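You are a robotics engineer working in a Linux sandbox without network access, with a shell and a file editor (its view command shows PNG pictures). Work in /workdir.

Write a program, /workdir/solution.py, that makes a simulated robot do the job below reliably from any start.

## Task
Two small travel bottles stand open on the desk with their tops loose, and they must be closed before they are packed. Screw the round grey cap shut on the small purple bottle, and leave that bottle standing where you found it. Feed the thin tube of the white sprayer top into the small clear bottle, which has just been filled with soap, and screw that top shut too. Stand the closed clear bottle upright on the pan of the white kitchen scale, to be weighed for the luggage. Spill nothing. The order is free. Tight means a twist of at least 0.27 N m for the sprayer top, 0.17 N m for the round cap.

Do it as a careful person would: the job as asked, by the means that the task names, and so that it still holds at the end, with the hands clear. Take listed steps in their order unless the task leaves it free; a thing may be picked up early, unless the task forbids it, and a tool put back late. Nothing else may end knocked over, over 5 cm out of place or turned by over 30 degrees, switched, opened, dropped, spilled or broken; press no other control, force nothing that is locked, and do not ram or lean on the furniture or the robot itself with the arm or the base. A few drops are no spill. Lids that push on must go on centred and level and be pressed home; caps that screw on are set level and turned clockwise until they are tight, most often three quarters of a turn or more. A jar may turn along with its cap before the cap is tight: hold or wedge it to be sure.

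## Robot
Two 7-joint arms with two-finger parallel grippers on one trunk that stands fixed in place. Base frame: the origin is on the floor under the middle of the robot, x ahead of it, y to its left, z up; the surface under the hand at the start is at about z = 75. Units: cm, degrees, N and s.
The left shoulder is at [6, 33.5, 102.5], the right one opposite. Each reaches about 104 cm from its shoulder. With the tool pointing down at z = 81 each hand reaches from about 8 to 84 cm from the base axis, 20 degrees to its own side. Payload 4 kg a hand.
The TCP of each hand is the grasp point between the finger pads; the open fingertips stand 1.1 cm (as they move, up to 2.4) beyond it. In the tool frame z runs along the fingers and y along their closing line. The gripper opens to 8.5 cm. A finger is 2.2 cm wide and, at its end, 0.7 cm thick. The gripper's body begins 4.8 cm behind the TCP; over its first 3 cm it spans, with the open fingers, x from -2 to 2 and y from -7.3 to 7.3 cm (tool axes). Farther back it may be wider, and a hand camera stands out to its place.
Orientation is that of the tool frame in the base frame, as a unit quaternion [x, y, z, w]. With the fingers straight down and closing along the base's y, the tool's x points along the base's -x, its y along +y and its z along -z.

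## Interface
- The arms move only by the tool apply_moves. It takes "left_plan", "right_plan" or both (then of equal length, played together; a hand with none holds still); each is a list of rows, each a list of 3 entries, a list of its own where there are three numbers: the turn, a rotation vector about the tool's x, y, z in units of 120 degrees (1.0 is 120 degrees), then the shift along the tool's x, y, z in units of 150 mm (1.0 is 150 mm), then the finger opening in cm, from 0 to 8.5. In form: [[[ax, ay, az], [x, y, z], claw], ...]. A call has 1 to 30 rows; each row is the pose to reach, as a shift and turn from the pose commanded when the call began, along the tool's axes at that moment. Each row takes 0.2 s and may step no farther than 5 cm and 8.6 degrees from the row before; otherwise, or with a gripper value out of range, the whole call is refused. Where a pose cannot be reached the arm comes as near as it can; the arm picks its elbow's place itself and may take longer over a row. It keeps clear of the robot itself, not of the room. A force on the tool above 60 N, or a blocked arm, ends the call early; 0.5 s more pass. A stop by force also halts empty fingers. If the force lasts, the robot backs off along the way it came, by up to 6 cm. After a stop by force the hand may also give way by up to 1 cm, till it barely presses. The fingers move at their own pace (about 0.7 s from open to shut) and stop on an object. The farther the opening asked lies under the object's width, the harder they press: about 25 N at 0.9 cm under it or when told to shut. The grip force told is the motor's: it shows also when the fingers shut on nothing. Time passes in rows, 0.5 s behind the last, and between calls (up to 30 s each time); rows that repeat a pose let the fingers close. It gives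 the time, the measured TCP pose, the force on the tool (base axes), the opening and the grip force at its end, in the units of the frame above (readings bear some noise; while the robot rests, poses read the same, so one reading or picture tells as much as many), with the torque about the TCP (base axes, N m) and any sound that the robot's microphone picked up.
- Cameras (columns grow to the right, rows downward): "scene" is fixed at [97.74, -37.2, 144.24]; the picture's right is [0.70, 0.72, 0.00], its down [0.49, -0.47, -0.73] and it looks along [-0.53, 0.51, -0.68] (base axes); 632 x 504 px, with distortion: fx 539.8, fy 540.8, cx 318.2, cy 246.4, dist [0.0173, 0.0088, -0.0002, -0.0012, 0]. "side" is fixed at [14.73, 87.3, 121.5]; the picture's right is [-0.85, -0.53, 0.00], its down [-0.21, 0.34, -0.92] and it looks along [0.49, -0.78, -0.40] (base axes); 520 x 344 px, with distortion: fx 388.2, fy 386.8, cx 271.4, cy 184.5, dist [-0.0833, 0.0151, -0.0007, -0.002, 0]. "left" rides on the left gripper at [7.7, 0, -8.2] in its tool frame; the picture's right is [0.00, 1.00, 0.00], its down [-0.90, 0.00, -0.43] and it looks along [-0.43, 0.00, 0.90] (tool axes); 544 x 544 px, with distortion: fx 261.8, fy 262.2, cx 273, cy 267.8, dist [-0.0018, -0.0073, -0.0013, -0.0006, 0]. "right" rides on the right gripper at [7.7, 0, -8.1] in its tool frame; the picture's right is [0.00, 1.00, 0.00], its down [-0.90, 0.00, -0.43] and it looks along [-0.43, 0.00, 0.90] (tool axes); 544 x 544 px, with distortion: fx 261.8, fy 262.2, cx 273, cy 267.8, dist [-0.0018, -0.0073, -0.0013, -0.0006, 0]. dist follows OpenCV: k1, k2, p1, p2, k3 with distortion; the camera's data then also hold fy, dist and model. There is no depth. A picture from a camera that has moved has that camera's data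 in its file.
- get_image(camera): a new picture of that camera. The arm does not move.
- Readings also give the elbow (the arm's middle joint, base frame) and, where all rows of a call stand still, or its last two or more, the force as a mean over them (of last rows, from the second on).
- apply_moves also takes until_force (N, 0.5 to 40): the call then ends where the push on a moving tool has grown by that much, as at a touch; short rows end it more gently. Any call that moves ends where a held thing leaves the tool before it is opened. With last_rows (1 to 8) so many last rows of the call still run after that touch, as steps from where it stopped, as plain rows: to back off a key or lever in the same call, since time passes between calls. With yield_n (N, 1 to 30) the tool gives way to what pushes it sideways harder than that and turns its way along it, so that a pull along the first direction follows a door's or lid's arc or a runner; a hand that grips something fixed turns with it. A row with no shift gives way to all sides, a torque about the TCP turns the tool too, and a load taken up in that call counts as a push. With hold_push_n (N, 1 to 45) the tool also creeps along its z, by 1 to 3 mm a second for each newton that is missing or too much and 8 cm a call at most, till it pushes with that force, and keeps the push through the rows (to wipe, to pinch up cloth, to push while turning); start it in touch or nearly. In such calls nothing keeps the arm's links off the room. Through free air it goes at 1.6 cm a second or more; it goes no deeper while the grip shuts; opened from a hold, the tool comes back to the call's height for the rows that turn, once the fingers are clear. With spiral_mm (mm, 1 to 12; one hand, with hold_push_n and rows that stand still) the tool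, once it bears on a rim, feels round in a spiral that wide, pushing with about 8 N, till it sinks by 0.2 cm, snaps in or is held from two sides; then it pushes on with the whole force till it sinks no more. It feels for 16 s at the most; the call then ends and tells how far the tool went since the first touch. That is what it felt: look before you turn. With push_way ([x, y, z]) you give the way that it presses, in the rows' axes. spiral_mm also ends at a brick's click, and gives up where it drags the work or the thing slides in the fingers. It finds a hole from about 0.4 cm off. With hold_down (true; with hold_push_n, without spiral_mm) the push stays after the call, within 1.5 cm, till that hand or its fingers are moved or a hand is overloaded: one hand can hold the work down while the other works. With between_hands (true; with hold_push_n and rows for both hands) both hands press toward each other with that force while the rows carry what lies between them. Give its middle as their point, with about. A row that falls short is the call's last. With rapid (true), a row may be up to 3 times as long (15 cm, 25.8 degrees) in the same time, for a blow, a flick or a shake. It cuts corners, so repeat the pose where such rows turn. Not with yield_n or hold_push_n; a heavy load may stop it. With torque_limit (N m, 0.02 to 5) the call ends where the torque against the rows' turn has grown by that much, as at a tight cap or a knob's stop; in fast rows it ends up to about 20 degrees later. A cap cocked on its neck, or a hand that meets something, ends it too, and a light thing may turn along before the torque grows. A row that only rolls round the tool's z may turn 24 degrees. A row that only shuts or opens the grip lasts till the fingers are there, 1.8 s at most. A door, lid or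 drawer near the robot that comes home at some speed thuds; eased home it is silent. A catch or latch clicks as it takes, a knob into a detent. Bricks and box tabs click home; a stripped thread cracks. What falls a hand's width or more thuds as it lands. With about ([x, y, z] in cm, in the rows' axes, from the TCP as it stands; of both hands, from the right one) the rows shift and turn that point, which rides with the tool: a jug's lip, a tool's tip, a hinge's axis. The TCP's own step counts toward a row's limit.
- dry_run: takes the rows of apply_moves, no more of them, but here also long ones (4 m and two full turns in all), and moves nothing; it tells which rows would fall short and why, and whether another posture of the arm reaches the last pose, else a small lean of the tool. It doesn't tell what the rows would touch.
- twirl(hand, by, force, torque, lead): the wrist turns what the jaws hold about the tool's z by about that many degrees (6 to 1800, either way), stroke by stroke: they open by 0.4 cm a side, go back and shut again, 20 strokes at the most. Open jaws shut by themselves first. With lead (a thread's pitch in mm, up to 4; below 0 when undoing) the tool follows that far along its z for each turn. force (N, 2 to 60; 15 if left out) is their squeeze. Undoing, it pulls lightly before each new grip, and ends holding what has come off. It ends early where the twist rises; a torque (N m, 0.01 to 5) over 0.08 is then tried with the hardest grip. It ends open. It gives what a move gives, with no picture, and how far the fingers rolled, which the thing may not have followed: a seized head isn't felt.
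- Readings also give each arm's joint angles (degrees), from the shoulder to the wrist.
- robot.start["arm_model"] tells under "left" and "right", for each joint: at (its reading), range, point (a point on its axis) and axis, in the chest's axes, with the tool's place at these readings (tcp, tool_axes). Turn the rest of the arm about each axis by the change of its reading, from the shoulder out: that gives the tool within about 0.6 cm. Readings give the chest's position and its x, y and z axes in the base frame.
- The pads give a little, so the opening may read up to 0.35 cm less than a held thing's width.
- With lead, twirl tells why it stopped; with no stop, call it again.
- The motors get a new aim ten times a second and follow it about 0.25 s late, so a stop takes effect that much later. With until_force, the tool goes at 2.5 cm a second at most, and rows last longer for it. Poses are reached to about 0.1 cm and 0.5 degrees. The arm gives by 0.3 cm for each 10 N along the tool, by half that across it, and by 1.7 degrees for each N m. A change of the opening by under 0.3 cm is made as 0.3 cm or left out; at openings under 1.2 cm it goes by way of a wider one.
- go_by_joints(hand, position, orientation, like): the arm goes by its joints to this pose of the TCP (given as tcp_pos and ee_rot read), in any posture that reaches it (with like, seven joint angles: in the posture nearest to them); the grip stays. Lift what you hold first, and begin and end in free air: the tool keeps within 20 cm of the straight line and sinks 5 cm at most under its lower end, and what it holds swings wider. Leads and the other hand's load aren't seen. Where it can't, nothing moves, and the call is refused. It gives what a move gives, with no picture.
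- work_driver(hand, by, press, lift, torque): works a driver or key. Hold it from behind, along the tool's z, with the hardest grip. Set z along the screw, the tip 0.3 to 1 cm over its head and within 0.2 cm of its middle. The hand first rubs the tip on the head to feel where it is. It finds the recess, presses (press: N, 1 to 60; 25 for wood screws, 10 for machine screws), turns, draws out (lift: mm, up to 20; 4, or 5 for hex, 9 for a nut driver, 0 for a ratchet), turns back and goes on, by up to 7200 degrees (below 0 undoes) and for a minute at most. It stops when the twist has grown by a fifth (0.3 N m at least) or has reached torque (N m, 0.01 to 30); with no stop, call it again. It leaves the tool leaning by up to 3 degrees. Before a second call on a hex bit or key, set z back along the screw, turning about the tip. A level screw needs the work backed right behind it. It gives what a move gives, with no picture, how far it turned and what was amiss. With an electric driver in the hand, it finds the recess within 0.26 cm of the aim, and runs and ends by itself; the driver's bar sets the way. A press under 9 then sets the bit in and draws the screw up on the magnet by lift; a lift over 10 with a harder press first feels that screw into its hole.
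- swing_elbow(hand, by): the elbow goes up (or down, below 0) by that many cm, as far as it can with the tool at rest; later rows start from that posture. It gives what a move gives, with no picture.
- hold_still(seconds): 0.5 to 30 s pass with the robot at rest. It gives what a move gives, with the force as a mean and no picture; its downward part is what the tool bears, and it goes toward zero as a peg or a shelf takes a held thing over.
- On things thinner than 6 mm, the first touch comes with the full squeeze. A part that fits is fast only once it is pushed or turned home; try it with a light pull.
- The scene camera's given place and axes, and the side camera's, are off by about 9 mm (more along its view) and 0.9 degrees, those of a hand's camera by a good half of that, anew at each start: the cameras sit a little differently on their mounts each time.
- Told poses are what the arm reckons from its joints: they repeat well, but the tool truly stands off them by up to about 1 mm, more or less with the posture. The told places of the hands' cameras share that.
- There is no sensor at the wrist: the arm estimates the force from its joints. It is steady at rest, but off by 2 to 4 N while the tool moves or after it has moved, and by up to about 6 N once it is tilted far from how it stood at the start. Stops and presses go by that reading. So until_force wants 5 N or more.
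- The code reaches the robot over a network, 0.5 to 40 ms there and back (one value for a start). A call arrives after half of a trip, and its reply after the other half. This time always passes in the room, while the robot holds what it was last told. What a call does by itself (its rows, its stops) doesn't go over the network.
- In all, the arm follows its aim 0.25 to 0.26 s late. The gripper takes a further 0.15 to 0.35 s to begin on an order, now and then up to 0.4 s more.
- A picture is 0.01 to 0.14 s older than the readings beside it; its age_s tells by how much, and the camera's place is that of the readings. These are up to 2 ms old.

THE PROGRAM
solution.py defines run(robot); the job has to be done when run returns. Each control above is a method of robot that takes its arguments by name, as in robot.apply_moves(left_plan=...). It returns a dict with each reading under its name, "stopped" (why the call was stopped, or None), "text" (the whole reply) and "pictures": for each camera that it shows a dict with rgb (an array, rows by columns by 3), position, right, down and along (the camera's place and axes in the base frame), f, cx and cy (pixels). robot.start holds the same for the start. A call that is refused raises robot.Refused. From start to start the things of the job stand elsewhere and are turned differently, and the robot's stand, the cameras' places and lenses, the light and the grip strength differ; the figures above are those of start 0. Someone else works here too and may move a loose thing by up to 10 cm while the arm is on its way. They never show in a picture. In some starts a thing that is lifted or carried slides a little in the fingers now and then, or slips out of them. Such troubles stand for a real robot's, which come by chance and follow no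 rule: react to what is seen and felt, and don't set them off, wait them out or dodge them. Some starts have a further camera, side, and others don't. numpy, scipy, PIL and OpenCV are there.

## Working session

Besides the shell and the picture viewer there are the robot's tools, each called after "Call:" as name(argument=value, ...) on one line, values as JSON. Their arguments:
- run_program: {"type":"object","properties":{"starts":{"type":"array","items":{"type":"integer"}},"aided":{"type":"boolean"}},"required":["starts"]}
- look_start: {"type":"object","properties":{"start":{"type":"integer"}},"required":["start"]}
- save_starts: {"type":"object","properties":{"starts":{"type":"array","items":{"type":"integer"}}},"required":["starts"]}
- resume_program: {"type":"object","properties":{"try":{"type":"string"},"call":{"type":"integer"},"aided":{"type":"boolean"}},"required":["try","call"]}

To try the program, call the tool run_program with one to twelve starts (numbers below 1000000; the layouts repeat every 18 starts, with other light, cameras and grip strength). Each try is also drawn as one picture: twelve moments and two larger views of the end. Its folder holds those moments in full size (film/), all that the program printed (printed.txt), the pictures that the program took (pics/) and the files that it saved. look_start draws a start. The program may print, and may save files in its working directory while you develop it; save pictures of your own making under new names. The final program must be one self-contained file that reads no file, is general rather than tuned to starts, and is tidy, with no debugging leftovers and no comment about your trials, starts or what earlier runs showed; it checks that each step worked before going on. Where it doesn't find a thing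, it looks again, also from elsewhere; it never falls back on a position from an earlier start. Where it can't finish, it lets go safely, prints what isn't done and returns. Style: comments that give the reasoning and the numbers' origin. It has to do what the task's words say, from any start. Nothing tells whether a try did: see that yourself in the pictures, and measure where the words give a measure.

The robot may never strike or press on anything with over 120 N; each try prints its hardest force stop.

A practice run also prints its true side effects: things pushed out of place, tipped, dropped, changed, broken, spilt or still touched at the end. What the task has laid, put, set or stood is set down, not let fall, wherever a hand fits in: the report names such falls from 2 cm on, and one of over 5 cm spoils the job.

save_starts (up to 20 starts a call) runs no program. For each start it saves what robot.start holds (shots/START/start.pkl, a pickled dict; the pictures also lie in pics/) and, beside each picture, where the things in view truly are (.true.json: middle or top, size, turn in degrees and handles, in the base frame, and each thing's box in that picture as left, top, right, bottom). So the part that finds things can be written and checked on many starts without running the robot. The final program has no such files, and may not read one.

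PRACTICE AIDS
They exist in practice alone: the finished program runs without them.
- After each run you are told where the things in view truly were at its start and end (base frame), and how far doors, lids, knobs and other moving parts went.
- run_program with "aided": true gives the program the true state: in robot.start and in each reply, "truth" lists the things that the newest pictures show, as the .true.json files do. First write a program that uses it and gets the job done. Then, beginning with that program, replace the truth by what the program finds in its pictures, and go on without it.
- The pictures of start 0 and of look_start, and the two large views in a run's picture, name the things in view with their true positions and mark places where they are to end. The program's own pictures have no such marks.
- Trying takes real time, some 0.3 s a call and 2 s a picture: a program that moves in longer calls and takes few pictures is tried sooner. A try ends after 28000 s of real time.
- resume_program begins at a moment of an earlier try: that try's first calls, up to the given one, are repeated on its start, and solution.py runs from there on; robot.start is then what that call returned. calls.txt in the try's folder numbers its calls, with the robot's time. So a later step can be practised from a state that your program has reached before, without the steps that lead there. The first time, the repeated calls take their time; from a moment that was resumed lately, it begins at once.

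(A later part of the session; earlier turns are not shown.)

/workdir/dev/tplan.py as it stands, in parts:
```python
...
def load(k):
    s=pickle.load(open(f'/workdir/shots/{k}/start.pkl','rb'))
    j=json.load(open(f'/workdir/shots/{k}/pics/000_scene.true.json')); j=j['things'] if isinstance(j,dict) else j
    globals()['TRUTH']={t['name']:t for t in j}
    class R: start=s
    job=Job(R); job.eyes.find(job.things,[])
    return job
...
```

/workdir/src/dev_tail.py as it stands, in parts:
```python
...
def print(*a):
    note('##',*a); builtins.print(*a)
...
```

Call:
run_program(starts=[19,20,21,22,23,24,25,26,27,28,29,30], aided=true)

```text
start 19: the program ran to its end; ended at 162 s after 86 calls; force stops 0; side effects: none; picture: runs/019_start19/film.png
truly, at the start (base frame, cm): cooling lotion bottle middle [68.8, 9.7, 78.7], turned 44.0 degrees; travel spray bottle middle [86.1, -8.6, 78.9], turned -11.0 degrees; kitchen scale pan top [64.8, 36.8, 76.8], turned -90.0 degrees; round cap middle [57.0, -7.0, 76.5], turned -90.0 degrees; kitchen scale tare button middle [54.4, 31.3, 76.9], slid to -0.0 (shut 0.0, open 0.2); clear sprayer hood middle [71.5, -2.1, 76.1], turned -24.0 degrees; sprayer button middle [71.5, -2.2, 76.1], slid to -0.0 (shut 0.0, open 0.4); sprayer top middle [74.1, 1.7, 76.6], turned -24.0 degrees; kitchen scale middle [63.0, 36.8, 75.9], turned -90.0 degrees
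truly, at the end (base frame, cm): cooling lotion bottle middle [68.8, 9.8, 78.7], turned 41.0 degrees; travel spray bottle middle [86.1, -8.6, 78.9], turned -11.0 degrees; kitchen scale pan top [64.8, 36.8, 76.8], turned -90.0 degrees; round cap middle [68.8, 9.8, 82.9], turned 7.0 degrees; sprayer top middle [74.1, 1.7, 76.6], turned -24.0 degrees; sprayer button middle [71.5, -2.2, 76.1], slid to -0.0 (shut 0.0, open 0.4); clear sprayer hood middle [71.5, -2.1, 76.1], turned -24.0 degrees; kitchen scale tare button middle [54.4, 31.3, 76.9], slid to -0.0 (shut 0.0, open 0.2); kitchen scale middle [63.0, 36.8, 75.9], turned -90.0 degrees; crumpled tissue middle [87.2, 31.9, 75.7], its own corners [[80.5, 33.2, 76.0], [85.8, 25.4, 75.8], [93.8, 29.9, 75.6], [90.3, 38.6, 75.5]], 74% lying open; pointed cap middle [97.6, -6.5, 84.1], turned -90.0 degrees; leather pouch middle [100.3, 9.8, 78.9]; saline bottle middle [97.6, -6.5, 78.7], turned -90.0 degrees; USB plug middle [101.6, 24.6, 75.8], turned 82.0 degrees; hand soap pump middle [97.6, -18.6, 93.7], slid to -0.0 (shut 0.0, open 1.3); hand soap bottle collar middle [98.4, -19.3, 83.6], turned -132.0 degrees
truly, parts that move: kitchen scale tare button slides from 0 (shut) to 2 (open) mm: -0 at the start, -0 to -0 on the way, -0 at the end; sprayer button slides from 0 (shut) to 4 (open) mm: -0 at the start, -0 to -0 on the way, -0 at the end; right desk drawer slides from 0 (shut) to 350 (open) mm: 0 at the start, 0 to 0 on the way, 0 at the end; hand soap pump slides from 0 (shut) to 13 (open) mm: -0 at the start, -0 to -0 on the way, -0 at the end; left desk drawer slides from 0 (shut) to 350 (open) mm: 0 at the start, 0 to 0 on the way, 0 at the end
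Trouble in closing the clear bottle: no free way for the right arm
Trouble in closing the clear bottle: no free way for the right arm
Trouble in closing the clear bottle: no free way for the right arm
Trouble in closing the clear bottle: no free way for the right arm
Trouble in closing the clear bottle: no free way for the right arm
Trouble in closing the clear bottle: no free way for the right arm
Trouble in standing the clear bottle on the scale: no free way for the right arm
Trouble in standing the clear bottle on the scale: no free way for the right arm
Trouble in standing the clear bottle on the scale: no free way for the right arm
Trouble in standing the clear bottle on the scale: no free way for the right arm
Trouble in standing the clear bottle on the scale: no free way for the right arm
Trouble in standing the clear bottle on the scale: no free way for the right arm
Not done: closing the clear bottle (no free way for the right arm)
Not done: standing the clear bottle on the scale (no free way for the right arm)

start 20: the program ran to its end; ended at 354 s after 191 calls; force stops 0; side effects: none; picture: runs/019_start20/film.png
truly, at the start (base frame, cm): cooling lotion bottle middle [43.4, 3.9, 78.7], turned -97.0 degrees; travel spray bottle middle [76.7, -12.1, 78.9], turned -172.0 degrees; kitchen scale pan top [59.8, 15.9, 76.8], turned -90.0 degrees; kitchen scale tare button middle [49.4, 10.4, 76.9], slid to -0.0 (shut 0.0, open 0.2); kitchen scale middle [58.0, 15.9, 75.9], turned -90.0 degrees; round cap middle [52.0, -7.0, 76.5], turned -90.0 degrees; sprayer top middle [69.1, 1.7, 76.6], turned -24.0 degrees; sprayer button middle [66.5, -2.2, 76.1], slid to -0.0 (shut 0.0, open 0.4); clear sprayer hood middle [66.5, -2.1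, 76.1], turned -24.0 degrees; right desk drawer middle [59.0, -0.3, 64.9], slid to 0.0 (shut 0.0, open 35.0); crumpled tissue middle [82.2, 31.9, 75.7], its own corners [[75.5, 33.2, 76.0], [80.8, 25.4, 75.8], [88.8, 29.9, 75.6], [85.3, 38.6, 75.5]], 74% lying open
truly, at the end (base frame, cm): cooling lotion bottle middle [43.3, 3.9, 78.7], turned -97.0 degrees; travel spray bottle middle [59.8, 15.7, 80.7], turned -105.0 degrees; kitchen scale pan top [59.8, 15.9, 76.8], turned -90.0 degrees; clear sprayer hood middle [59.8, 15.7, 86.1], turned 26.0 degrees; sprayer button middle [59.8, 15.7, 86.3], slid to -0.0 (shut 0.0, open 0.4); sprayer top middle [59.8, 15.7, 81.6], turned 26.0 degrees; kitchen scale middle [58.0, 15.9, 75.9], turned -90.0 degrees; kitchen scale tare button middle [49.4, 10.4, 76.9], slid to -0.0 (shut 0.0, open 0.2); round cap middle [43.3, 3.9, 82.9], turned -121.0 degrees; right desk drawer middle [59.0, -0.3, 64.9], slid to 0.0 (shut 0.0, open 35.0); crumpled tissue middle [82.2, 31.9, 75.7], its own corners [[75.5, 33.2, 76.0], [80.8, 25.4, 75.8], [88.8, 29.9, 75.6], [85.3, 38.6, 75.5]], 74% lying open; leather pouch middle [95.3, 9.8, 78.9]; pointed cap middle [92.6, -6.5, 84.1], turned -90.0 degrees; saline bottle middle [92.6, -6.5, 78.7], turned -90.0 degrees; USB plug middle [96.6, 24.6, 75.8], turned 82.0 degrees; hair tie middle [88.5, 41.5, 75.2]
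truly, parts that move: kitchen scale tare button slides from 0 (shut) to 2 (open) mm: -0 at the start, -0 to -0 on the way, -0 at the end; sprayer button slides from 0 (shut) to 4 (open) mm: -0 at the start, -0 to -0 on the way, -0 at the end; right desk drawer slides from 0 (shut) to 350 (open) mm: 0 at the start, 0 to 0 on the way, 0 at the end; hand soap pump slides from 0 (shut) to 13 (open) mm: -0 at the start, -0 to -0 on the way, -0 at the end; laptop lid turns from 0 (shut) to 135 (open) degrees: -0 at the start, -0 to -0 on the way, -0 at the end

start 21: the program ran to its end; ended at 360 s after 205 calls; force stops 0; side effects: none; picture: runs/019_start21/film.png
truly, at the start (base frame, cm): cooling lotion bottle middle [44.5, -7.9, 78.7], turned -68.0 degrees; travel spray bottle middle [81.2, 1.4, 78.9], turned 166.0 degrees; kitchen scale pan top [59.8, 5.3, 76.8], turned -90.0 degrees; round cap middle [52.0, -17.0, 76.5], turned -90.0 degrees; kitchen scale tare button middle [49.4, -0.2, 76.9], slid to -0.0 (shut 0.0, open 0.2); kitchen scale middle [58.0, 5.3, 75.9], turned -90.0 degrees; clear sprayer hood middle [66.5, -12.1, 76.1], turned -24.0 degrees; sprayer button middle [66.5, -12.2, 76.1], slid to -0.0 (shut 0.0, open 0.4); sprayer top middle [69.1, -8.3, 76.6], turned -24.0 degrees
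truly, at the end (base frame, cm): cooling lotion bottle middle [44.5, -7.9, 78.7], turned -70.0 degrees; travel spray bottle middle [59.9, 5.3, 80.7], turned 171.0 degrees; kitchen scale pan top [59.8, 5.3, 76.8], turned -90.0 degrees; clear sprayer hood middle [59.9, 5.3, 86.1], turned 144.0 degrees; sprayer button middle [59.9, 5.3, 86.3], slid to -0.0 (shut 0.0, open 0.4); sprayer top middle [59.9, 5.3, 81.6], turned 144.0 degrees; kitchen scale middle [58.0, 5.3, 75.9], turned -90.0 degrees; kitchen scale tare button middle [49.4, -0.2, 76.9], slid to -0.0 (shut 0.0, open 0.2); round cap middle [44.5, -7.9, 82.9], turned -42.0 degrees; crumpled tissue middle [82.2, 21.9, 75.7], its own corners [[75.5, 23.2, 76.0], [80.8, 15.4, 75.8], [88.8, 19.9, 75.6], [85.3, 28.6, 75.5]], 74% lying open; leather pouch middle [95.3, -0.2, 78.9]; pointed cap middle [92.6, -16.5, 84.1], turned -90.0 degrees; saline bottle middle [92.6, -16.5, 78.7], turned -90.0 degrees; USB plug middle [96.6, 14.6, 75.8], turned 82.0 degrees; hair tie middle [88.5, 31.5, 75.2]
truly, parts that move: kitchen scale tare button slides from 0 (shut) to 2 (open) mm: -0 at the start, -0 to -0 on the way, -0 at the end; sprayer button slides from 0 (shut) to 4 (open) mm: -0 at the start, -0 to -0 on the way, -0 at the end; right desk drawer slides from 0 (shut) to 350 (open) mm: 0 at the start, 0 to 0 on the way, 0 at the end; left desk drawer slides from 0 (shut) to 350 (open) mm: 0 at the start, 0 to 0 on the way, 0 at the end; laptop lid turns from 0 (shut) to 135 (open) degrees: -0 at the start, -0 to -0 on the way, -0 at the end; hand soap pump slides from 0 (shut) to 13 (open) mm: -0 at the start, -0 to -0 on the way, -0 at the end

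start 22: the program ran to its end; ended at 369 s after 196 calls; force stops 0; side effects: none; picture: runs/019_start22/film.png
truly, at the start (base frame, cm): cooling lotion bottle middle [36.9, -27.7, 78.7], turned 77.0 degrees; travel spray bottle middle [70.2, -5.6, 78.9], turned 4.0 degrees; kitchen scale pan top [54.8, 1.5, 76.8], turned -90.0 degrees; round cap middle [47.0, -17.0, 76.5], turned -90.0 degrees; kitchen scale middle [53.0, 1.5, 75.9], turned -90.0 degrees; kitchen scale tare button middle [44.4, -4.0, 76.9], slid to -0.0 (shut 0.0, open 0.2); clear sprayer hood middle [61.5, -12.1, 76.1], turned -24.0 degrees; sprayer button middle [61.5, -12.2, 76.1], slid to -0.0 (shut 0.0, open 0.4); sprayer top middle [64.1, -8.3, 76.6], turned -24.0 degrees; hand soap pump middle [87.6, -28.6, 93.7], slid to -0.0 (shut 0.0, open 1.3); hand soap bottle collar middle [88.4, -29.3, 83.6], turned -132.0 degrees; right desk drawer middle [54.0, -10.3, 64.9], slid to 0.0 (shut 0.0, open 35.0); crumpled tissue middle [77.2, 21.9, 75.7], its own corners [[70.5, 23.2, 76.0], [75.8, 15.5, 75.8], [83.8, 19.9, 75.6], [80.3, 28.6, 75.5]], 74% lying open; hand soap bottle middle [88.4, -29.3, 82.8], turned -132.0 degrees
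truly, at the end (base frame, cm): cooling lotion bottle middle [36.8, -27.6, 78.7], turned 71.0 degrees; travel spray bottle middle [54.8, 1.5, 80.7], turned 30.0 degrees; kitchen scale pan top [54.8, 1.5, 76.8], turned -90.0 degrees; clear sprayer hood middle [54.8, 1.5, 86.1], turned 6.0 degrees; sprayer button middle [54.8, 1.5, 86.3], slid to -0.0 (shut 0.0, open 0.4); sprayer top middle [54.8, 1.5, 81.6], turned 6.0 degrees; kitchen scale middle [53.0, 1.5, 75.9], turned -90.0 degrees; kitchen scale tare button middle [44.4, -4.0, 76.9], slid to -0.0 (shut 0.0, open 0.2); round cap middle [36.8, -27.6, 82.9], turned 165.0 degrees; right desk drawer middle [54.0, -10.3, 64.9], slid to 0.0 (shut 0.0, open 35.0); crumpled tissue middle [77.2, 21.9, 75.7], its own corners [[70.5, 23.2, 76.0], [75.8, 15.5, 75.8], [83.8, 19.9, 75.6], [80.3, 28.6, 75.5]], 74% lying open; leather pouch middle [90.3, -0.2, 78.9]; pointed cap middle [87.7, -16.5, 84.1], turned -90.0 degrees; saline bottle middle [87.7, -16.5, 78.7], turned -90.0 degrees
truly, parts that move: kitchen scale tare button slides from 0 (shut) to 2 (open) mm: -0 at the start, -0 to -0 on the way, -0 at the end; sprayer button slides from 0 (shut) to 4 (open) mm: -0 at the start, -0 to -0 on the way, -0 at the end; hand soap pump slides from 0 (shut) to 13 (open) mm: -0 at the start, -0 to -0 on the way, -0 at the end; right desk drawer slides from 0 (shut) to 350 (open) mm: 0 at the start, 0 to 0 on the way, 0 at the end; left desk drawer slides from 0 (shut) to 350 (open) mm: 0 at the start, 0 to 0 on the way, 0 at the end; laptop lid turns from 0 (shut) to 135 (open) degrees: -0 at the start, -0 to -0 on the way, -0 at the end

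start 23: the program ran to its end; ended at 476 s after 304 calls; force stops 0; side effects: none; picture: runs/019_start23/film.png
truly, at the start (base frame, cm): cooling lotion bottle middle [44.5, -17.6, 78.7], turned 137.0 degrees; travel spray bottle middle [77.5, -29.3, 78.9], turned 139.0 degrees; kitchen scale pan top [59.8, 5.1, 76.8], turned -90.0 degrees; round cap middle [52.0, -17.0, 76.5], turned -90.0 degrees; kitchen scale tare button middle [49.4, -0.4, 76.9], slid to -0.0 (shut 0.0, open 0.2); kitchen scale middle [58.0, 5.1, 75.9], turned -90.0 degrees
truly, at the end (base frame, cm): cooling lotion bottle middle [44.5, -17.5, 78.7], turned 133.0 degrees; travel spray bottle middle [59.7, 5.1, 80.7], turned 88.0 degrees; kitchen scale pan top [59.8, 5.1, 76.8], turned -90.0 degrees; clear sprayer hood middle [59.7, 5.1, 86.1], turned -90.0 degrees; sprayer button middle [59.7, 5.1, 86.3], slid to -0.0 (shut 0.0, open 0.4); sprayer top middle [59.7, 5.1, 81.6], turned -90.0 degrees; kitchen scale middle [58.0, 5.1, 75.9], turned -90.0 degrees; kitchen scale tare button middle [49.4, -0.4, 76.9], slid to -0.0 (shut 0.0, open 0.2); round cap middle [44.5, -17.5, 82.9], turned -103.0 degrees; crumpled tissue middle [82.2, 21.9, 75.7], its own corners [[75.5, 23.2, 76.0], [80.8, 15.4, 75.8], [88.8, 19.9, 75.6], [85.3, 28.6, 75.5]], 74% lying open; leather pouch middle [95.3, -0.2, 78.9]; hair tie middle [88.5, 31.5, 75.2]; USB plug middle [96.6, 14.6, 75.8], turned 82.0 degrees; tissue middle [80.8, 42.9, 75.4], its own corners [[76.0, 52.9, 75.0], [72.9, 34.3, 75.4], [78.8, 41.2, 76.1], [89.7, 50.4, 75.1]], 85% lying open; pointed cap middle [92.6, -16.5, 84.1], turned -90.0 degrees
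truly, parts that move: kitchen scale tare button slides from 0 (shut) to 2 (open) mm: -0 at the start, -0 to -0 on the way, -0 at the end; sprayer button slides from 0 (shut) to 4 (open) mm: -0 at the start, -0 to -0 on the way, -0 at the end; left desk drawer slides from 0 (shut) to 350 (open) mm: 0 at the start, 0 to 0 on the way, 0 at the end; laptop lid turns from 0 (shut) to 135 (open) degrees: -0 at the start, -0 to -0 on the way, -0 at the end; right desk drawer slides from 0 (shut) to 350 (open) mm: 0 at the start, 0 to 0 on the way, 0 at the end; hand soap pump slides from 0 (shut) to 13 (open) mm: -0 at the start, -0 to -0 on the way, -0 at the end
Trouble in closing the clear bottle: no room to close the clear bottle

start 24: the program ran to its end; ended at 165 s after 87 calls; force stops 0; side effects: none; picture: runs/019_start24/film.png
truly, at the start (base frame, cm): cooling lotion bottle middle [68.0, 5.6, 78.7], turned -70.0 degrees; travel spray bottle middle [76.5, -15.9, 78.9], turned 142.0 degrees; kitchen scale pan top [64.8, 40.9, 76.8], turned -90.0 degrees; round cap middle [57.0, -12.0, 76.5], turned -90.0 degrees; kitchen scale tare button middle [54.4, 35.4, 76.9], slid to -0.0 (shut 0.0, open 0.2); clear sprayer hood middle [71.5, -7.1, 76.1], turned -24.0 degrees; sprayer button middle [71.5, -7.2, 76.1], slid to -0.0 (shut 0.0, open 0.4)
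truly, at the end (base frame, cm): cooling lotion bottle middle [67.9, 5.7, 78.7], turned -78.0 degrees; travel spray bottle middle [76.5, -15.9, 78.9], turned 142.0 degrees; kitchen scale pan top [64.8, 40.9, 76.8], turned -90.0 degrees; round cap middle [67.9, 5.7, 82.9], turned -7.0 degrees; sprayer top middle [74.1, -3.3, 76.6], turned -24.0 degrees; sprayer button middle [71.5, -7.2, 76.1], slid to -0.0 (shut 0.0, open 0.4); clear sprayer hood middle [71.5, -7.1, 76.1], turned -24.0 degrees; right desk drawer middle [64.0, -5.3, 64.9], slid to 0.0 (shut 0.0, open 35.0); kitchen scale tare button middle [54.4, 35.4, 76.9], slid to -0.0 (shut 0.0, open 0.2); crumpled tissue middle [87.2, 26.9, 75.7], its own corners [[80.5, 28.2, 76.0], [85.8, 20.5, 75.8], [93.8, 24.9, 75.6], [90.3, 33.6, 75.5]], 74% lying open; kitchen scale middle [63.0, 40.9, 75.9], turned -90.0 degrees; pointed cap middle [97.7, -11.5, 84.1], turned -90.0 degrees; leather pouch middle [100.3, 4.8, 78.9]; saline bottle middle [97.7, -11.5, 78.7], turned -90.0 degrees; USB plug middle [101.6, 19.6, 75.8], turned 82.0 degrees; hand soap pump middle [97.6, -23.6, 93.7], slid to -0.0 (shut 0.0, open 1.3)
truly, parts that move: kitchen scale tare button slides from 0 (shut) to 2 (open) mm: -0 at the start, -0 to -0 on the way, -0 at the end; sprayer button slides from 0 (shut) to 4 (open) mm: -0 at the start, -0 to -0 on the way, -0 at the end; right desk drawer slides from 0 (shut) to 350 (open) mm: 0 at the start, 0 to 0 on the way, 0 at the end; left desk drawer slides from 0 (shut) to 350 (open) mm: 0 at the start, 0 to 0 on the way, 0 at the end; hand soap pump slides from 0 (shut) to 13 (open) mm: -0 at the start, -0 to -0 on the way, -0 at the end
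Trouble in closing the clear bottle: no free way for the right arm
Trouble in closing the clear bottle: no free way for the right arm
Trouble in closing the clear bottle: no free way for the right arm
Trouble in closing the clear bottle: no free way for the right arm
Trouble in closing the clear bottle: no free way for the right arm
Trouble in closing the clear bottle: no free way for the right arm
Trouble in standing the clear bottle on the scale: no free way for the right arm
Trouble in standing the clear bottle on the scale: no free way for the right arm
Trouble in standing the clear bottle on the scale: no free way for the right arm
Trouble in standing the clear bottle on the scale: no free way for the right arm
Trouble in standing the clear bottle on the scale: no free way for the right arm
Trouble in standing the clear bottle on the scale: no free way for the right arm
Not done: closing the clear bottle (no free way for the right arm)
Not done: standing the clear bottle on the scale (no free way for the right arm)

start 25: the program ran to its end; ended at 376 s after 200 calls; force stops 0; side effects: none; picture: runs/019_start25/film.png
truly, at the start (base frame, cm): cooling lotion bottle middle [45.4, 11.0, 78.7], turned 105.0 degrees; travel spray bottle middle [78.2, -6.2, 78.9], turned 57.0 degrees; kitchen scale pan top [59.8, 38.1, 76.8], turned -90.0 degrees; kitchen scale tare button middle [49.4, 32.6, 76.9], slid to -0.0 (shut 0.0, open 0.2); round cap middle [52.0, -7.0, 76.5], turned -90.0 degrees; kitchen scale middle [58.0, 38.1, 75.9], turned -90.0 degrees; clear sprayer hood middle [66.5, -2.1, 76.1], turned -24.0 degrees; sprayer button middle [66.5, -2.2, 76.1], slid to -0.0 (shut 0.0, open 0.4)
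truly, at the end (base frame, cm): cooling lotion bottle middle [45.4, 10.9, 78.7], turned 101.0 degrees; travel spray bottle middle [59.8, 38.2, 80.7], turned 79.0 degrees; kitchen scale pan top [59.8, 38.1, 76.8], turned -90.0 degrees; clear sprayer hood middle [59.8, 38.2, 86.1], turned -24.0 degrees; sprayer button middle [59.8, 38.2, 86.3], slid to -0.0 (shut 0.0, open 0.4); sprayer top middle [59.8, 38.2, 81.6], turned -24.0 degrees; kitchen scale middle [58.0, 38.1, 75.9], turned -90.0 degrees; kitchen scale tare button middle [49.4, 32.6, 76.9], slid to -0.0 (shut 0.0, open 0.2); round cap middle [45.4, 10.9, 82.9], turned -114.0 degrees; crumpled tissue middle [82.2, 31.9, 75.7], its own corners [[75.5, 33.2, 76.0], [80.8, 25.4, 75.8], [88.8, 29.9, 75.6], [85.3, 38.6, 75.5]], 74% lying open; tissue middle [80.8, 52.9, 75.4], its own corners [[76.0, 62.9, 75.0], [72.9, 44.3, 75.4], [78.8, 51.2, 76.1], [89.7, 60.4, 75.1]], 85% lying open; hair tie middle [88.5, 41.5, 75.2]; hair tie crimp middle [88.3, 43.0, 75.2], turned 135.0 degrees; pocket tissue pack middle [76.8, 70.2, 76.1], turned 10.0 degrees; USB plug middle [96.6, 24.6, 75.8], turned 82.0 degrees; right desk drawer middle [59.0, -0.3, 64.9], slid to 0.0 (shut 0.0, open 35.0)
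truly, parts that move: kitchen scale tare button slides from 0 (shut) to 2 (open) mm: -0 at the start, -0 to -0 on the way, -0 at the end; sprayer button slides from 0 (shut) to 4 (open) mm: -0 at the start, -0 to -0 on the way, -0 at the end; right desk drawer slides from 0 (shut) to 350 (open) mm: 0 at the start, 0 to 0 on the way, 0 at the end; hand soap pump slides from 0 (shut) to 13 (open) mm: -0 at the start, -0 to -0 on the way, -0 at the end; laptop lid turns from 0 (shut) to 135 (open) degrees: -0 at the start, -0 to -0 on the way, -0 at the end

start 26: the program ran to its end; ended at 376 s after 193 calls; force stops 0; side effects: none; picture: runs/019_start26/film.png
truly, at the start (base frame, cm): cooling lotion bottle middle [49.2, 9.6, 78.7], turned 38.0 degrees; travel spray bottle middle [80.4, -0.2, 78.9], turned 158.0 degrees; kitchen scale pan top [60.7, 24.0, 76.8], turned -90.0 degrees; kitchen scale tare button middle [50.3, 18.5, 76.9], slid to -0.0 (shut 0.0, open 0.2); round cap middle [57.0, -12.0, 76.5], turned -90.0 degrees; kitchen scale middle [58.9, 24.0, 75.9], turned -90.0 degrees; clear sprayer hood middle [71.5, -7.1, 76.1], turned -24.0 degrees; sprayer button middle [71.5, -7.2, 76.1], slid to -0.0 (shut 0.0, open 0.4); sprayer top middle [74.1, -3.3, 76.6], turned -24.0 degrees; right desk drawer middle [64.0, -5.3, 64.9], slid to 0.0 (shut 0.0, open 35.0)
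truly, at the end (base frame, cm): cooling lotion bottle middle [49.0, 9.4, 78.7], turned 27.0 degrees; travel spray bottle middle [60.6, 23.9, 80.7], turned -131.0 degrees; kitchen scale pan top [60.7, 24.0, 76.8], turned -90.0 degrees; clear sprayer hood middle [60.6, 23.9, 86.1], turned 40.0 degrees; sprayer button middle [60.6, 23.9, 86.3], slid to -0.0 (shut 0.0, open 0.4); sprayer top middle [60.6, 23.9, 81.6], turned 40.0 degrees; kitchen scale middle [58.9, 24.0, 75.9], turned -90.0 degrees; round cap middle [49.0, 9.4, 82.9], turned -132.0 degrees; kitchen scale tare button middle [50.3, 18.5, 76.9], slid to -0.0 (shut 0.0, open 0.2); crumpled tissue middle [87.2, 26.9, 75.7], its own corners [[80.5, 28.2, 76.0], [85.8, 20.4, 75.8], [93.8, 24.9, 75.6], [90.3, 33.6, 75.5]], 74% lying open; right desk drawer middle [64.0, -5.3, 64.9], slid to 0.0 (shut 0.0, open 35.0); hair tie middle [93.5, 36.5, 75.2]; hair tie crimp middle [93.3, 38.0, 75.2], turned 135.0 degrees; tissue middle [85.8, 47.9, 75.4], its own corners [[81.0, 57.9, 75.0], [77.9, 39.3, 75.4], [83.8, 46.2, 76.1], [94.7, 55.4, 75.1]], 85% lying open; USB plug middle [101.6, 19.6, 75.8], turned 82.0 degrees; leather pouch middle [100.3, 4.8, 78.9]
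truly, parts that move: kitchen scale tare button slides from 0 (shut) to 2 (open) mm: -0 at the start, -0 to -0 on the way, -0 at the end; sprayer button slides from 0 (shut) to 4 (open) mm: -0 at the start, -0 to -0 on the way, -0 at the end; right desk drawer slides from 0 (shut) to 350 (open) mm: 0 at the start, 0 to 0 on the way, 0 at the end; left desk drawer slides from 0 (shut) to 350 (open) mm: 0 at the start, 0 to 0 on the way, 0 at the end; laptop lid turns from 0 (shut) to 135 (open) degrees: -0 at the start, -0 to -0 on the way, -0 at the end; hand soap pump slides from 0 (shut) to 13 (open) mm: -0 at the start, -0 to -0 on the way, -0 at the end

start 27: the program ran to its end; ended at 373 s after 201 calls; force stops 0; side effects: none; picture: runs/019_start27/film.png
truly, at the start (base frame, cm): cooling lotion bottle middle [62.5, 6.3, 78.7], turned 104.0 degrees; travel spray bottle middle [90.4, 1.7, 78.9], turned 91.0 degrees; kitchen scale pan top [55.0, 24.0, 76.8], turned -90.0 degrees; kitchen scale tare button middle [44.6, 18.5, 76.9], slid to -0.0 (shut 0.0, open 0.2); kitchen scale middle [53.2, 24.0, 75.9], turned -90.0 degrees; round cap middle [57.0, -12.0, 76.5], turned -90.0 degrees; clear sprayer hood middle [71.5, -7.1, 76.1], turned -24.0 degrees; sprayer button middle [71.5, -7.2, 76.1], slid to -0.0 (shut 0.0, open 0.4); sprayer top middle [74.1, -3.3, 76.6], turned -24.0 degrees
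truly, at the end (base frame, cm): cooling lotion bottle middle [62.5, 6.3, 78.7], turned 105.0 degrees; travel spray bottle middle [54.9, 24.0, 80.7], turned 143.0 degrees; kitchen scale pan top [55.0, 24.0, 76.8], turned -90.0 degrees; clear sprayer hood middle [54.9, 24.0, 86.1], turned -26.0 degrees; sprayer button middle [54.9, 24.0, 86.3], slid to -0.0 (shut 0.0, open 0.4); sprayer top middle [54.9, 24.0, 81.6], turned -26.0 degrees; kitchen scale middle [53.2, 24.0, 75.9], turned -90.0 degrees; kitchen scale tare button middle [44.6, 18.5, 76.9], slid to -0.0 (shut 0.0, open 0.2); round cap middle [62.5, 6.3, 82.9], turned -140.0 degrees; right desk drawer middle [64.0, -5.3, 64.9], slid to 0.0 (shut 0.0, open 35.0); crumpled tissue middle [87.2, 26.9, 75.7], its own corners [[80.5, 28.2, 76.0], [85.8, 20.4, 75.8], [93.8, 24.9, 75.6], [90.3, 33.6, 75.5]], 74% lying open
truly, parts that move: kitchen scale tare button slides from 0 (shut) to 2 (open) mm: -0 at the start, -0 to -0 on the way, -0 at the end; sprayer button slides from 0 (shut) to 4 (open) mm: -0 at the start, -0 to -0 on the way, -0 at the end; right desk drawer slides from 0 (shut) to 350 (open) mm: 0 at the start, 0 to 0 on the way, 0 at the end; left desk drawer slides from 0 (shut) to 350 (open) mm: 0 at the start, 0 to 0 on the way, 0 at the end; laptop lid turns from 0 (shut) to 135 (open) degrees: -0 at the start, -0 to -0 on the way, -0 at the end; hand soap pump slides from 0 (shut) to 13 (open) mm: -0 at the start, -0 to -0 on the way, -0 at the end

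start 28: the program ran to its end; ended at 349 s after 191 calls; force stops 0; side effects: none; picture: runs/019_start28/film.png
truly, at the start (base frame, cm): cooling lotion bottle middle [58.1, -31.5, 78.7], turned 142.0 degrees; travel spray bottle middle [78.5, -7.6, 78.9], turned 138.0 degrees; kitchen scale pan top [59.8, 10.8, 76.8], turned -90.0 degrees; kitchen scale tare button middle [49.4, 5.3, 76.9], slid to -0.0 (shut 0.0, open 0.2); kitchen scale middle [58.0, 10.8, 75.9], turned -90.0 degrees; sprayer top middle [69.1, -3.3, 76.6], turned -24.0 degrees; round cap middle [52.0, -12.0, 76.5], turned -90.0 degrees; sprayer button middle [66.5, -7.2, 76.1], slid to -0.0 (shut 0.0, open 0.4); clear sprayer hood middle [66.5, -7.1, 76.1], turned -24.0 degrees; right desk drawer middle [59.0, -5.3, 64.9], slid to 0.0 (shut 0.0, open 35.0); crumpled tissue middle [82.2, 26.9, 75.7], its own corners [[75.5, 28.2, 76.0], [80.8, 20.4, 75.8], [88.8, 24.9, 75.6], [85.3, 33.6, 75.5]], 74% lying open
truly, at the end (base frame, cm): cooling lotion bottle middle [58.0, -31.4, 78.7], turned 138.0 degrees; travel spray bottle middle [59.9, 10.8, 80.7], turned 129.0 degrees; kitchen scale pan top [59.8, 10.8, 76.8], turned -90.0 degrees; clear sprayer hood middle [59.9, 10.8, 86.1], turned -33.0 degrees; sprayer button middle [59.9, 10.8, 86.3], slid to -0.0 (shut 0.0, open 0.4); sprayer top middle [59.9, 10.8, 81.6], turned -33.0 degrees; kitchen scale middle [58.0, 10.8, 75.9], turned -90.0 degrees; kitchen scale tare button middle [49.4, 5.3, 76.9], slid to -0.0 (shut 0.0, open 0.2); round cap middle [58.0, -31.4, 82.9], turned -175.0 degrees; crumpled tissue middle [82.2, 26.9, 75.7], its own corners [[75.5, 28.2, 76.0], [80.8, 20.4, 75.8], [88.8, 24.9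, 75.6], [85.3, 33.6, 75.5]], 74% lying open; leather pouch middle [95.3, 4.8, 78.9]; pointed cap middle [92.6, -11.5, 84.1], turned -90.0 degrees; USB plug middle [96.6, 19.6, 75.8], turned 82.0 degrees; saline bottle middle [92.6, -11.5, 78.7], turned -90.0 degrees
truly, parts that move: kitchen scale tare button slides from 0 (shut) to 2 (open) mm: -0 at the start, -0 to -0 on the way, -0 at the end; sprayer button slides from 0 (shut) to 4 (open) mm: -0 at the start, -0 to -0 on the way, -0 at the end; right desk drawer slides from 0 (shut) to 350 (open) mm: 0 at the start, 0 to 0 on the way, 0 at the end; laptop lid turns from 0 (shut) to 135 (open) degrees: -0 at the start, -0 to -0 on the way, -0 at the end; hand soap pump slides from 0 (shut) to 13 (open) mm: -0 at the start, -0 to -0 on the way, -0 at the end

start 29: the program ran to its end; ended at 358 s after 193 calls; force stops 0; side effects: none; picture: runs/019_start29/film.png
truly, at the start (base frame, cm): cooling lotion bottle middle [63.2, -29.3, 78.7], turned 14.0 degrees; travel spray bottle middle [80.6, 18.8, 78.9], turned 91.0 degrees; kitchen scale pan top [64.8, 10.1, 76.8], turned -90.0 degrees; kitchen scale tare button middle [54.4, 4.6, 76.9], slid to -0.0 (shut 0.0, open 0.2); round cap middle [57.0, -7.0, 76.5], turned -90.0 degrees; kitchen scale middle [63.0, 10.1, 75.9], turned -90.0 degrees
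truly, at the end (base frame, cm): cooling lotion bottle middle [63.1, -29.2, 78.7], turned 7.0 degrees; travel spray bottle middle [64.8, 10.0, 80.7], turned 112.0 degrees; kitchen scale pan top [64.8, 10.1, 76.8], turned -90.0 degrees; clear sprayer hood middle [64.7, 10.0, 86.3], turned -11.0 degrees; sprayer button middle [64.8, 10.0, 86.3], slid to -0.0 (shut 0.0, open 0.4); sprayer top middle [64.8, 10.0, 81.6], turned -11.0 degrees; kitchen scale middle [63.0, 10.1, 75.9], turned -90.0 degrees; kitchen scale tare button middle [54.4, 4.6, 76.9], slid to -0.0 (shut 0.0, open 0.2); right desk drawer middle [64.0, -0.3, 64.9], slid to 0.0 (shut 0.0, open 35.0); round cap middle [63.1, -29.2, 82.9], turned 173.0 degrees; crumpled tissue middle [87.2, 31.9, 75.7], its own corners [[80.5, 33.2, 76.0], [85.8, 25.4, 75.8], [93.8, 29.9, 75.6], [90.3, 38.6, 75.5]], 74% lying open; pointed cap middle [97.6, -6.5, 84.1], turned -90.0 degrees; leather pouch middle [100.3, 9.8, 78.9]; saline bottle middle [97.6, -6.5, 78.7], turned -90.0 degrees
truly, parts that move: kitchen scale tare button slides from 0 (shut) to 2 (open) mm: -0 at the start, -0 to -0 on the way, -0 at the end; sprayer button slides from 0 (shut) to 4 (open) mm: -0 at the start, -0 to -0 on the way, -0 at the end; right desk drawer slides from 0 (shut) to 350 (open) mm: 0 at the start, 0 to 0 on the way, 0 at the end; hand soap pump slides from 0 (shut) to 13 (open) mm: -0 at the start, -0 to -0 on the way, -0 at the end; left desk drawer slides from 0 (shut) to 350 (open) mm: 0 at the start, 0 to 0 on the way, 0 at the end; laptop lid turns from 0 (shut) to 135 (open) degrees: -0 at the start, -0 to -0 on the way, -0 at the end

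start 30: the program ran to its end; ended at 397 s after 195 calls; force stops 0; side effects: none; picture: runs/019_start30/film.png
truly, at the start (base frame, cm): cooling lotion bottle middle [51.9, 14.8, 78.7], turned 130.0 degrees; travel spray bottle middle [76.6, 5.4, 78.9], turned -104.0 degrees; kitchen scale pan top [44.7, 29.0, 76.8], turned -90.0 degrees; kitchen scale middle [42.9, 29.0, 75.9], turned -90.0 degrees; kitchen scale tare button middle [34.3, 23.5, 76.9], slid to -0.0 (shut 0.0, open 0.2); round cap middle [47.0, -7.0, 76.5], turned -90.0 degrees; clear sprayer hood middle [61.5, -2.1, 76.1], turned -24.0 degrees; sprayer button middle [61.5, -2.2, 76.1], slid to -0.0 (shut 0.0, open 0.4); sprayer top middle [64.1, 1.7, 76.6], turned -24.0 degrees
truly, at the end (base frame, cm): cooling lotion bottle middle [51.8, 14.7, 78.7], turned 126.0 degrees; travel spray bottle middle [44.6, 28.9, 80.7], turned -89.0 degrees; kitchen scale pan top [44.7, 29.0, 76.8], turned -90.0 degrees; clear sprayer hood middle [44.6, 28.9, 86.1], turned -15.0 degrees; sprayer button middle [44.6, 28.9, 86.3], slid to -0.0 (shut 0.0, open 0.4); sprayer top middle [44.6, 28.9, 81.6], turned -15.0 degrees; kitchen scale middle [42.9, 29.0, 75.9], turned -90.0 degrees; kitchen scale tare button middle [34.3, 23.5, 76.9], slid to -0.0 (shut 0.0, open 0.2); round cap middle [51.8, 14.7, 82.9], turned -114.0 degrees; right desk drawer middle [54.0, -0.3, 64.9], slid to 0.0 (shut 0.0, open 35.0); crumpled tissue middle [77.2, 31.9, 75.7], its own corners [[70.5, 33.2, 76.0], [75.8, 25.5, 75.8], [83.8, 29.9, 75.6], [80.3, 38.6, 75.5]], 74% lying open
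truly, parts that move: kitchen scale tare button slides from 0 (shut) to 2 (open) mm: -0 at the start, -0 to -0 on the way, -0 at the end; sprayer button slides from 0 (shut) to 4 (open) mm: -0 at the start, -0 to -0 on the way, -0 at the end; hand soap pump slides from 0 (shut) to 13 (open) mm: -0 at the start, -0 to -0 on the way, -0 at the end; right desk drawer slides from 0 (shut) to 350 (open) mm: 0 at the start, 0 to 0 on the way, 0 at the end; laptop lid turns from 0 (shut) to 135 (open) degrees: -0 at the start, -0 to -0 on the way, -0 at the end
```

```bash
cd /workdir; for s in 19 24; do grep -n -B6 -m1 "##" runs/019_start$s/log.txt | cut -c1-170; done; echo; grep "##\|WATCH\|END" runs/019_start23/log.txt | cut -c1-150; echo; for s in 20 21 22 25 26 27 28 29 30; do echo $s $(grep "^stroke" runs/019_start$s/log.txt | awk '{for(i=1;i<=NF;i++) if($i=="rel") printf "%s:%s/%s ",$3,$(i+1),$(i+3)}' | sed 's/\.0//g') $(grep END runs/019_start$s/log.txt); done; grep -h "WATCH.* in [lr]" runs/019_start*/log.txt | cut -c1-140;  grep -h "^sight" runs/019_start*/log.txt | awk '{gsub(/[\[\]]/," "); n=NF; x=$(n-4);y=$(n-3);z=$(n-2); if(x*x+y*y+z*z>0.06||$n>2) print}'
```

```text
58-73 t151 tw l n0 p[68.8  9.7 84.6] q[ 20  60  -1  44   1  75 -11] o4.69/0 F[-1 -2 -2] the twist at the wrist rose to the torque asked for fingers rolled: 2.0 strokes: 2
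59-stroke 362.0 2.0 the twist at the wrist rose to the torque asked for rel -34 bot 41 tilt 0 z 82.9
60-74 t152 ap l n3 p[68.9  9.7 92.7] q[ 21  58   2  34  -2  88 -30] o4.69/0 F[ 0 -2 -2]  
61-77 t154 ap r n1 p[68.  10.2 78.5] q[  58   84    5   38   68   74 -118] o6.64/0 F[3 0 0]  
62-78 t155 ap r n5 p[63.9 12.4 90.1] q[  62   72    4   44   65   80 -114] o6.64/0 F[3 0 0]  
63-79 t160 ap l n1 p[68.9  9.7 92.7] q[ 21  58   2  34  -2  89 -30] o6.60/0 F[ 0 -1 -2]  
64:## Trouble in closing the clear bottle: no free way for the right arm
59-stroke 362.0 1.0 the twist at the wrist rose to the torque asked for rel 71 bot -78 tilt 0 z 82.9
60-74 t154 ap l n3 p[68.   5.6 84.9] q[ 24  62   2  40  -2  79 -24] o4.67/0 F[0 1 0]  
61-75 t155 ap l n3 p[68.   5.5 92.8] q[ 24  60   2  30  -2  90 -24] o4.67/0 F[0 0 0]  
62-78 t156 ap r n1 p[67.3  6.2 78.4] q[  57   87    4   31   64   83 -118] o6.66/0 F[-4  4  1]  
63-79 t158 ap r n5 p[63.8  9.2 90.2] q[  60   76    5   33   62   90 -111] o6.66/0 F[-2  2  1]  
64-80 t163 ap l n1 p[68.   5.5 92.8] q[ 24  60   2  30  -2  90 -24] o6.59/0 F[0 0 0]  
65:## Trouble in closing the clear bottle: no free way for the right arm

## Trouble in closing the clear bottle: no room to close the clear bottle
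   WATCH clear sprayer hood in None [ 55.9 -12.   84.8] -> [ 55.9 -12.   84.4] tilt 0 yaw -65.0
   WATCH clear sprayer hood in None [ 55.9 -12.   84.4] -> [59.7  5.1 87.2] tilt 0 yaw -90.0
   WATCH clear sprayer hood in None [59.7  5.1 87.2] -> [59.7  5.1 86.1] tilt 0 yaw -90.0
END real 552 cpu 8

20 80:-103/-96 80:177/-96 80:97/-96 80:17/-96 31:-24/-96 2:-24/-97 80:-129/-174 80:152/-174 80:71/-174 80:-9/-174 80:-89/-174 80:-169/-174 41:132/-176 2:131/-180 2:132/-180 END real 410 cpu 8
21 80:-53/-68 80:-133/-68 80:147/-68 80:67/-68 31:28/-69 2:28/-70 80:73/166 80:-7/166 80:-87/166 80:-168/167 80:112/167 80:32/167 52:-21/167 2:-28/170 2:-27/171 END real 417 cpu 5
22 80:13/77 80:-67/77 80:-147/77 80:133/77 31:93/75 2:94/71 80:75/5 80:-5/5 80:-85/5 80:-165/5 80:115/5 80:35/5 51:-18/5 2:-23/4 2:-24/5 END real 440 cpu 5
25 80:65/105 80:-15/105 80:-94/104 80:-174/104 31:146/101 2:145/101 80:-4/59 80:-83/59 80:-164/59 80:116/59 80:36/59 80:-44/59 51:-97/59 1:-103/61 1:-104/55 END real 467 cpu 9
26 80:121/39 80:41/39 80:-39/39 80:-120/39 31:-158/36 2:-159/27 80:-88/156 80:-168/156 80:112/156 80:32/156 80:-48/156 80:-128/156 41:173/154 2:174/154 2:171/154 END real 421 cpu 7
27 80:36/105 80:-44/105 80:-124/105 80:156/105 31:115/105 2:115/105 80:-69/134 80:-149/134 80:131/134 80:51/134 80:-30/134 80:-110/134 42:-167/134 2:-169/127 2:-169/118 END real 424 cpu 10
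28 80:-32/142 80:-112/142 80:168/142 80:88/142 31:48/141 2:47/138 80:-62/138 80:-142/138 80:138/138 80:58/138 80:-22/138 80:-102/138 41:-158/138 2:-162/138 2:-162/129 END real 402 cpu 7
29 80:86/14 80:7/14 80:-73/14 80:-153/14 31:166/13 2:166/7 80:-23/90 80:-103/90 80:177/90 80:97/90 80:17/90 80:-63/90 41:-124/90 2:-123/89 2:-124/88 END real 442 cpu 6
30 80:40/130 80:-39/130 80:-120/131 80:160/131 31:120/130 1:120/126 80:173/-105 80:92/-105 80:12/-105 80:-68/-105 80:-148/-105 80:132/-105 42:75/-106 2:73/-113 1:74/-114 END real 524 cpu 10
sight round cap moved   0.07 -0.02 -0.56  tilt 0
sight sprayer top moved  -0.01 -0.04  0.02  tilt 3
sight sprayer top moved   0.03 -0.02 -0.    tilt 3
sight clear bottle moved  -0.14  0.03 -0.25  tilt 1
sight clear bottle moved  -0.08 -0.03 -0.23  tilt 1
sight round cap moved  -0.07 -0.09 -0.48  tilt 1
```

```bash
cd /workdir && cat > /tmp/t.py <<'EOF'
import pickle,numpy as np,sys
for run in sys.argv[1:]:
    M=pickle.load(open(f'runs/{run}/meta.pkl','rb')); last=None
    for m in M:
        if not m: continue
        T=m['truth']
        if 'clear sprayer hood' not in T: continue
        a=np.array(T['sprayer button']['axis']); d=np.array(T['clear sprayer hood']['centre'])-T['sprayer button']['centre']
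        k=round(float(d@a),2)
        if last is None or abs(k-last)>0.03: print(run,m['n'],m['tag'],k,m['state']['held']['right'] and m['state']['held']['right'][0],m['read']['right_opening'])
        last=k
EOF
python /tmp/t.py 019_start29 018_start32 019_start20 015_start11 2>&1 | head -30; sed -n '62,135p' runs/019_start23/log.txt | grep -v " go \|stroke" | cut -c1-110 | awk 'NR%2==0' | head -50
```

```text
019_start29 8 look survey 0.08 None 8.52
019_start29 127 sight_held lower_top 0.2 sprayer top 1.92
019_start29 133 sight_held lower_top 0.1 sprayer top 1.92
019_start29 144 check_top screw 0.0 None 5.43
019_start29 172 carry carry_on 0.1 None 3.6
019_start29 178 carry carry_on 0.0 None 3.6
018_start32 6 look survey 0.09 None 8.51
018_start32 103 make_room close 0.15 None 3.52
018_start32 145 sight_held lower_top 0.2 clear bottle 2.88
018_start32 153 sight_held lower_top 0.1 clear bottle 2.88
018_start32 157 sight_held lower_top 0.2 clear bottle 2.88
018_start32 168 check_top screw 0.1 clear bottle 2.88
018_start32 200 carry carry_on 0.2 clear bottle 2.76
019_start20 5 look survey 0.08 None 8.52
019_start20 123 sight_held lower_top 0.2 sprayer top 2.45
019_start20 128 sight_held lower_top 0.1 sprayer top 2.45
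019_start20 134 sight_held lower_top 0.2 sprayer top 2.45
019_start20 142 check_top screw 0.1 None 5.4
019_start20 170 carry carry_on 0.2 None 3.72
Traceback (most recent call last):
  File "/tmp/t.py", line 10, in <module>
    if last is None or abs(k-last)>0.03: print(run,m['n'],m['tag'],k,m['state']['held']['right'] and m['state']['held']['right'][0],m['read']['right_opening'])
                                                                     ~^^^^^^^^^
KeyError: 'state'
79 t160 ap l n1 p[ 44.3 -16.7  78.5] q[ 33  63   0 113  49 -66  -3] o6.62/0 F[2 0 1]  
81 t164 ap r n1 p[ 44.5 -17.7  92.8] q[ 29  22  10 103  -5  55 -57] o6.62/0 F[ 0 -2  0]  
90 t180 ap r n3 p[ 76.8 -29.1  79.6] q[ 10  54  -3  98 -51 -29  31] o6.62/0 F[-2 -2  2]  
94 t183 ap r n2 p[ 76.8 -29.1  80.7] q[ 11  53  -2  98 -53 -27  33] o2.85/37 F[0 0 1]  
96 t187 ap r n9 p[ 55.5 -11.4  80.7] q[  43   53  -10   99 -106  -62   34] o2.85/37 F[-2 -3  2]  
98 t188 ap r n1 p[ 55.5 -11.5  80.6] q[  43   53  -10   98 -107  -62   34] o2.85/37 F[-1 -2  3]  
100 t191 ap r n1 p[ 55.5 -11.5  79.4] q[  44   55   -9   99 -106  -61   32] o6.62/0 F[-1 -2  1]  
103 t194 ap r n1 p[53.2 -9.5 90. ] q[  44   43  -14   97 -114  -70   44] o6.62/0 F[-2 -3  2]  
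108 t198 ap r n3 p[ 55.5 -11.6  79.7] q[ 51  51   3 108 -98 -47  28] o6.62/0 F[-2 -3  1]  
112 t201 ap r n2 p[ 55.4 -11.6  80.7] q[ 51  50   3 108 -99 -48  29] o2.77/37 F[-3 -3  2]  
114 t202 ap r n1 p[ 55.3 -11.6  80.8] q[ 51  50   3 108 -99 -48  29] o2.77/37 F[-2 -2  3]  
116 t203 ap r n1 p[ 55.3 -11.6  80.8] q[ 51  50   3 108 -99 -48  29] o2.77/37 F[-2 -2  3]  
118 t206 ap r n1 p[ 55.5 -11.6  79.7] q[ 51  51   3 108 -98 -47  28] o6.62/0 F[-3 -2  2]  
121 t209 ap r n1 p[ 52.7 -10.1  89.7] q[  52   38   -1  108 -110  -55   42] o6.62/0 F[-3  0  2]  
126 t212 ap r n3 p[ 55.4 -11.6  79.6] q[ 51  51   2 107 -99 -48  29] o6.62/0 F[-2 -1  2]  
130 t215 ap r n2 p[ 55.4 -11.6  80.6] q[  51   50    3  108 -101  -47   31] o2.77/36 F[0 0 2]  
132 t216 ap r n1 p[ 55.3 -11.6  80.8] q[  51   50    3  108 -101  -47   31] o2.77/36 F[-3 -1  2]  
134 t217 ap r n1 p[ 55.3 -11.5  80.8] q[  51   50    3  107 -101  -48   31] o2.77/37 F[-3 -1  3]  
136 t221 ap r n1 p[ 55.4 -11.5  79.7] q[  51   51    3  107 -100  -47   30] o6.70/0 F[-2 -3  2]  
## Trouble in closing the clear bottle: no room to close the clear bottle
157 t249 ap r n1 p[ 44.  -45.8  97. ] q[-22   6   3 119 -15  37  36] o8.51/0 F[-1 -1  2]  
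```

```bash
cd /workdir && grep -B7 -A6 "sight round cap moved.*-0\.[45]" runs/019_start*/log.txt | cut -c6-150; grep -h "^short" runs/019*/log.txt | awk '{printf "%.2f ",$2}'
```

```text
019_start22/log.txt-46 t76 ap r n1 p[ 44.  -46.8  97. ] q[-22   7   5 119 -16  38  38] o5.44/0 F[ 1 -3  2]  
019_start22/log.txt-47 t79 go r n0 p[ 47.  -17.   91.6] q[22 26  0 99  0 55 69] o5.44/0 F[ 0 -1  1]  
019_start22/log.txt-49 t81 ap r n5 p[ 47.  -17.   82.6] q[ 21  34   0 105   0  41  69] o5.44/0 F[ 0 -2  0]  
019_start22/log.txt-51 t82 ap r n3 p[ 47.  -17.   78.7] q[ 21  38   0 107   0  35  68] o5.44/0 F[-2 -2  1]  
019_start22/log.txt-53 t84 ap r n1 p[ 47.  -17.   78.7] q[ 21  38   0 107   0  35  68] o3.04/32 F[-2 -2  2]  
019_start22/log.txt-54 t86 ap r n6 p[ 47.  -16.9  91.6] q[22 26  1 99  0 55 69] o3.04/32 F[-1 -3 -2]  
019_start22/log.txt-55 t91 go r n0 p[ 36.9 -27.7  92. ] q[ 12  11   3 121  -1  48 -19] o3.04/32 F[ 1 -4  2]  
019_start22/log.txt:sight round cap moved [ 0.07 -0.02 -0.56] tilt 0
019_start22/log.txt-57 t92 ap r n5 p[ 36.8 -27.6  87.8] q[ 10  16   0 125   0  39 -19] o3.04/31 F[-1 -1  3]  
019_start22/log.txt-sight round cap moved [0.01 0.06 0.04] tilt 0
019_start22/log.txt-60 t93 ap r n2 p[ 36.8 -27.8  86.1] q[ 10  18   0 126   0  36 -19] o3.04/31 F[ 0 -3  2]  
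019_start22/log.txt-sight round cap moved [-0.    0.03  0.03] tilt 0
019_start22/log.txt-63 t94 ap r n1 p[ 36.9 -27.7  86.3] q[ 10  18   0 126   0  36 -20] o3.04/32 F[ 0 -2  1]  
019_start22/log.txt-64 t97 ap r n10 p[ 36.7 -27.7  84.8] q[ 10  20   0 128   0  33 -20] o3.04/32 F[ 0 -2  2] stopped in row 10 (right hand): the 

019_start30/log.txt-48 t82 go r n0 p[47.  -7.  91.6] q[32 31  0 90  0 59 58] o5.43/0 F[-1  2 -2]  
019_start30/log.txt-50 t84 ap r n5 p[47.  -7.  82.7] q[32 38 -1 96  1 46 57] o5.43/0 F[ 0  2 -3]  
019_start30/log.txt-52 t85 ap r n3 p[47.  -7.  78.6] q[32 42 -1 98  1 40 57] o5.43/0 F[-2  1 -3]  
019_start30/log.txt-54 t87 ap r n1 p[47.  -7.  78.6] q[32 42 -1 98  1 40 57] o3.03/43 F[-2  1 -3]  
019_start30/log.txt-55 t89 ap r n6 p[47.  -7.  91.6] q[32 31 -1 90  1 60 57] o3.03/44 F[0 1 0]  
019_start30/log.txt-56 t91 go r n0 p[ 48.   21.8 111. ] q[ 39  33 -27  61  19  58  32] o3.03/43 F[-2  2  0]  
019_start30/log.txt-57 t94 go r n0 p[51.9 14.7 92. ] q[ 35  61 -44  38  37  89  10] o3.03/43 F[-1  3 -2]  
019_start30/log.txt:sight round cap moved [-0.07 -0.09 -0.48] tilt 1
019_start30/log.txt-59 t95 ap r n5 p[52.  14.9 87.8] q[ 34  63 -43  43  38  83   9] o3.03/43 F[-2  2 -1]  
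019_start30/log.txt-sight round cap moved [-0.05  0.01  0.02] tilt 1
019_start30/log.txt-62 t96 ap r n2 p[52.  14.8 86.2] q[ 33  64 -42  44  38  82   8] o3.03/43 F[-1  2 -2]  
019_start30/log.txt-sight round cap moved [ 0.06 -0.03  0.04] tilt 1
019_start30/log.txt-65 t99 ap r n9 p[52.  14.8 84.8] q[ 34  65 -42  45  38  80   8] o3.03/44 F[-1  1  3]  
019_start30/log.txt-short 0.3095926210082496
0.29 0.31 0.04 0.32 -0.11 0.29 -0.05 0.28 0.01 0.29 0.31 -0.05 0.31 0.05 0.26 -0.05 0.31 -0.06 0.27 0.04 0.31 0.01 
```

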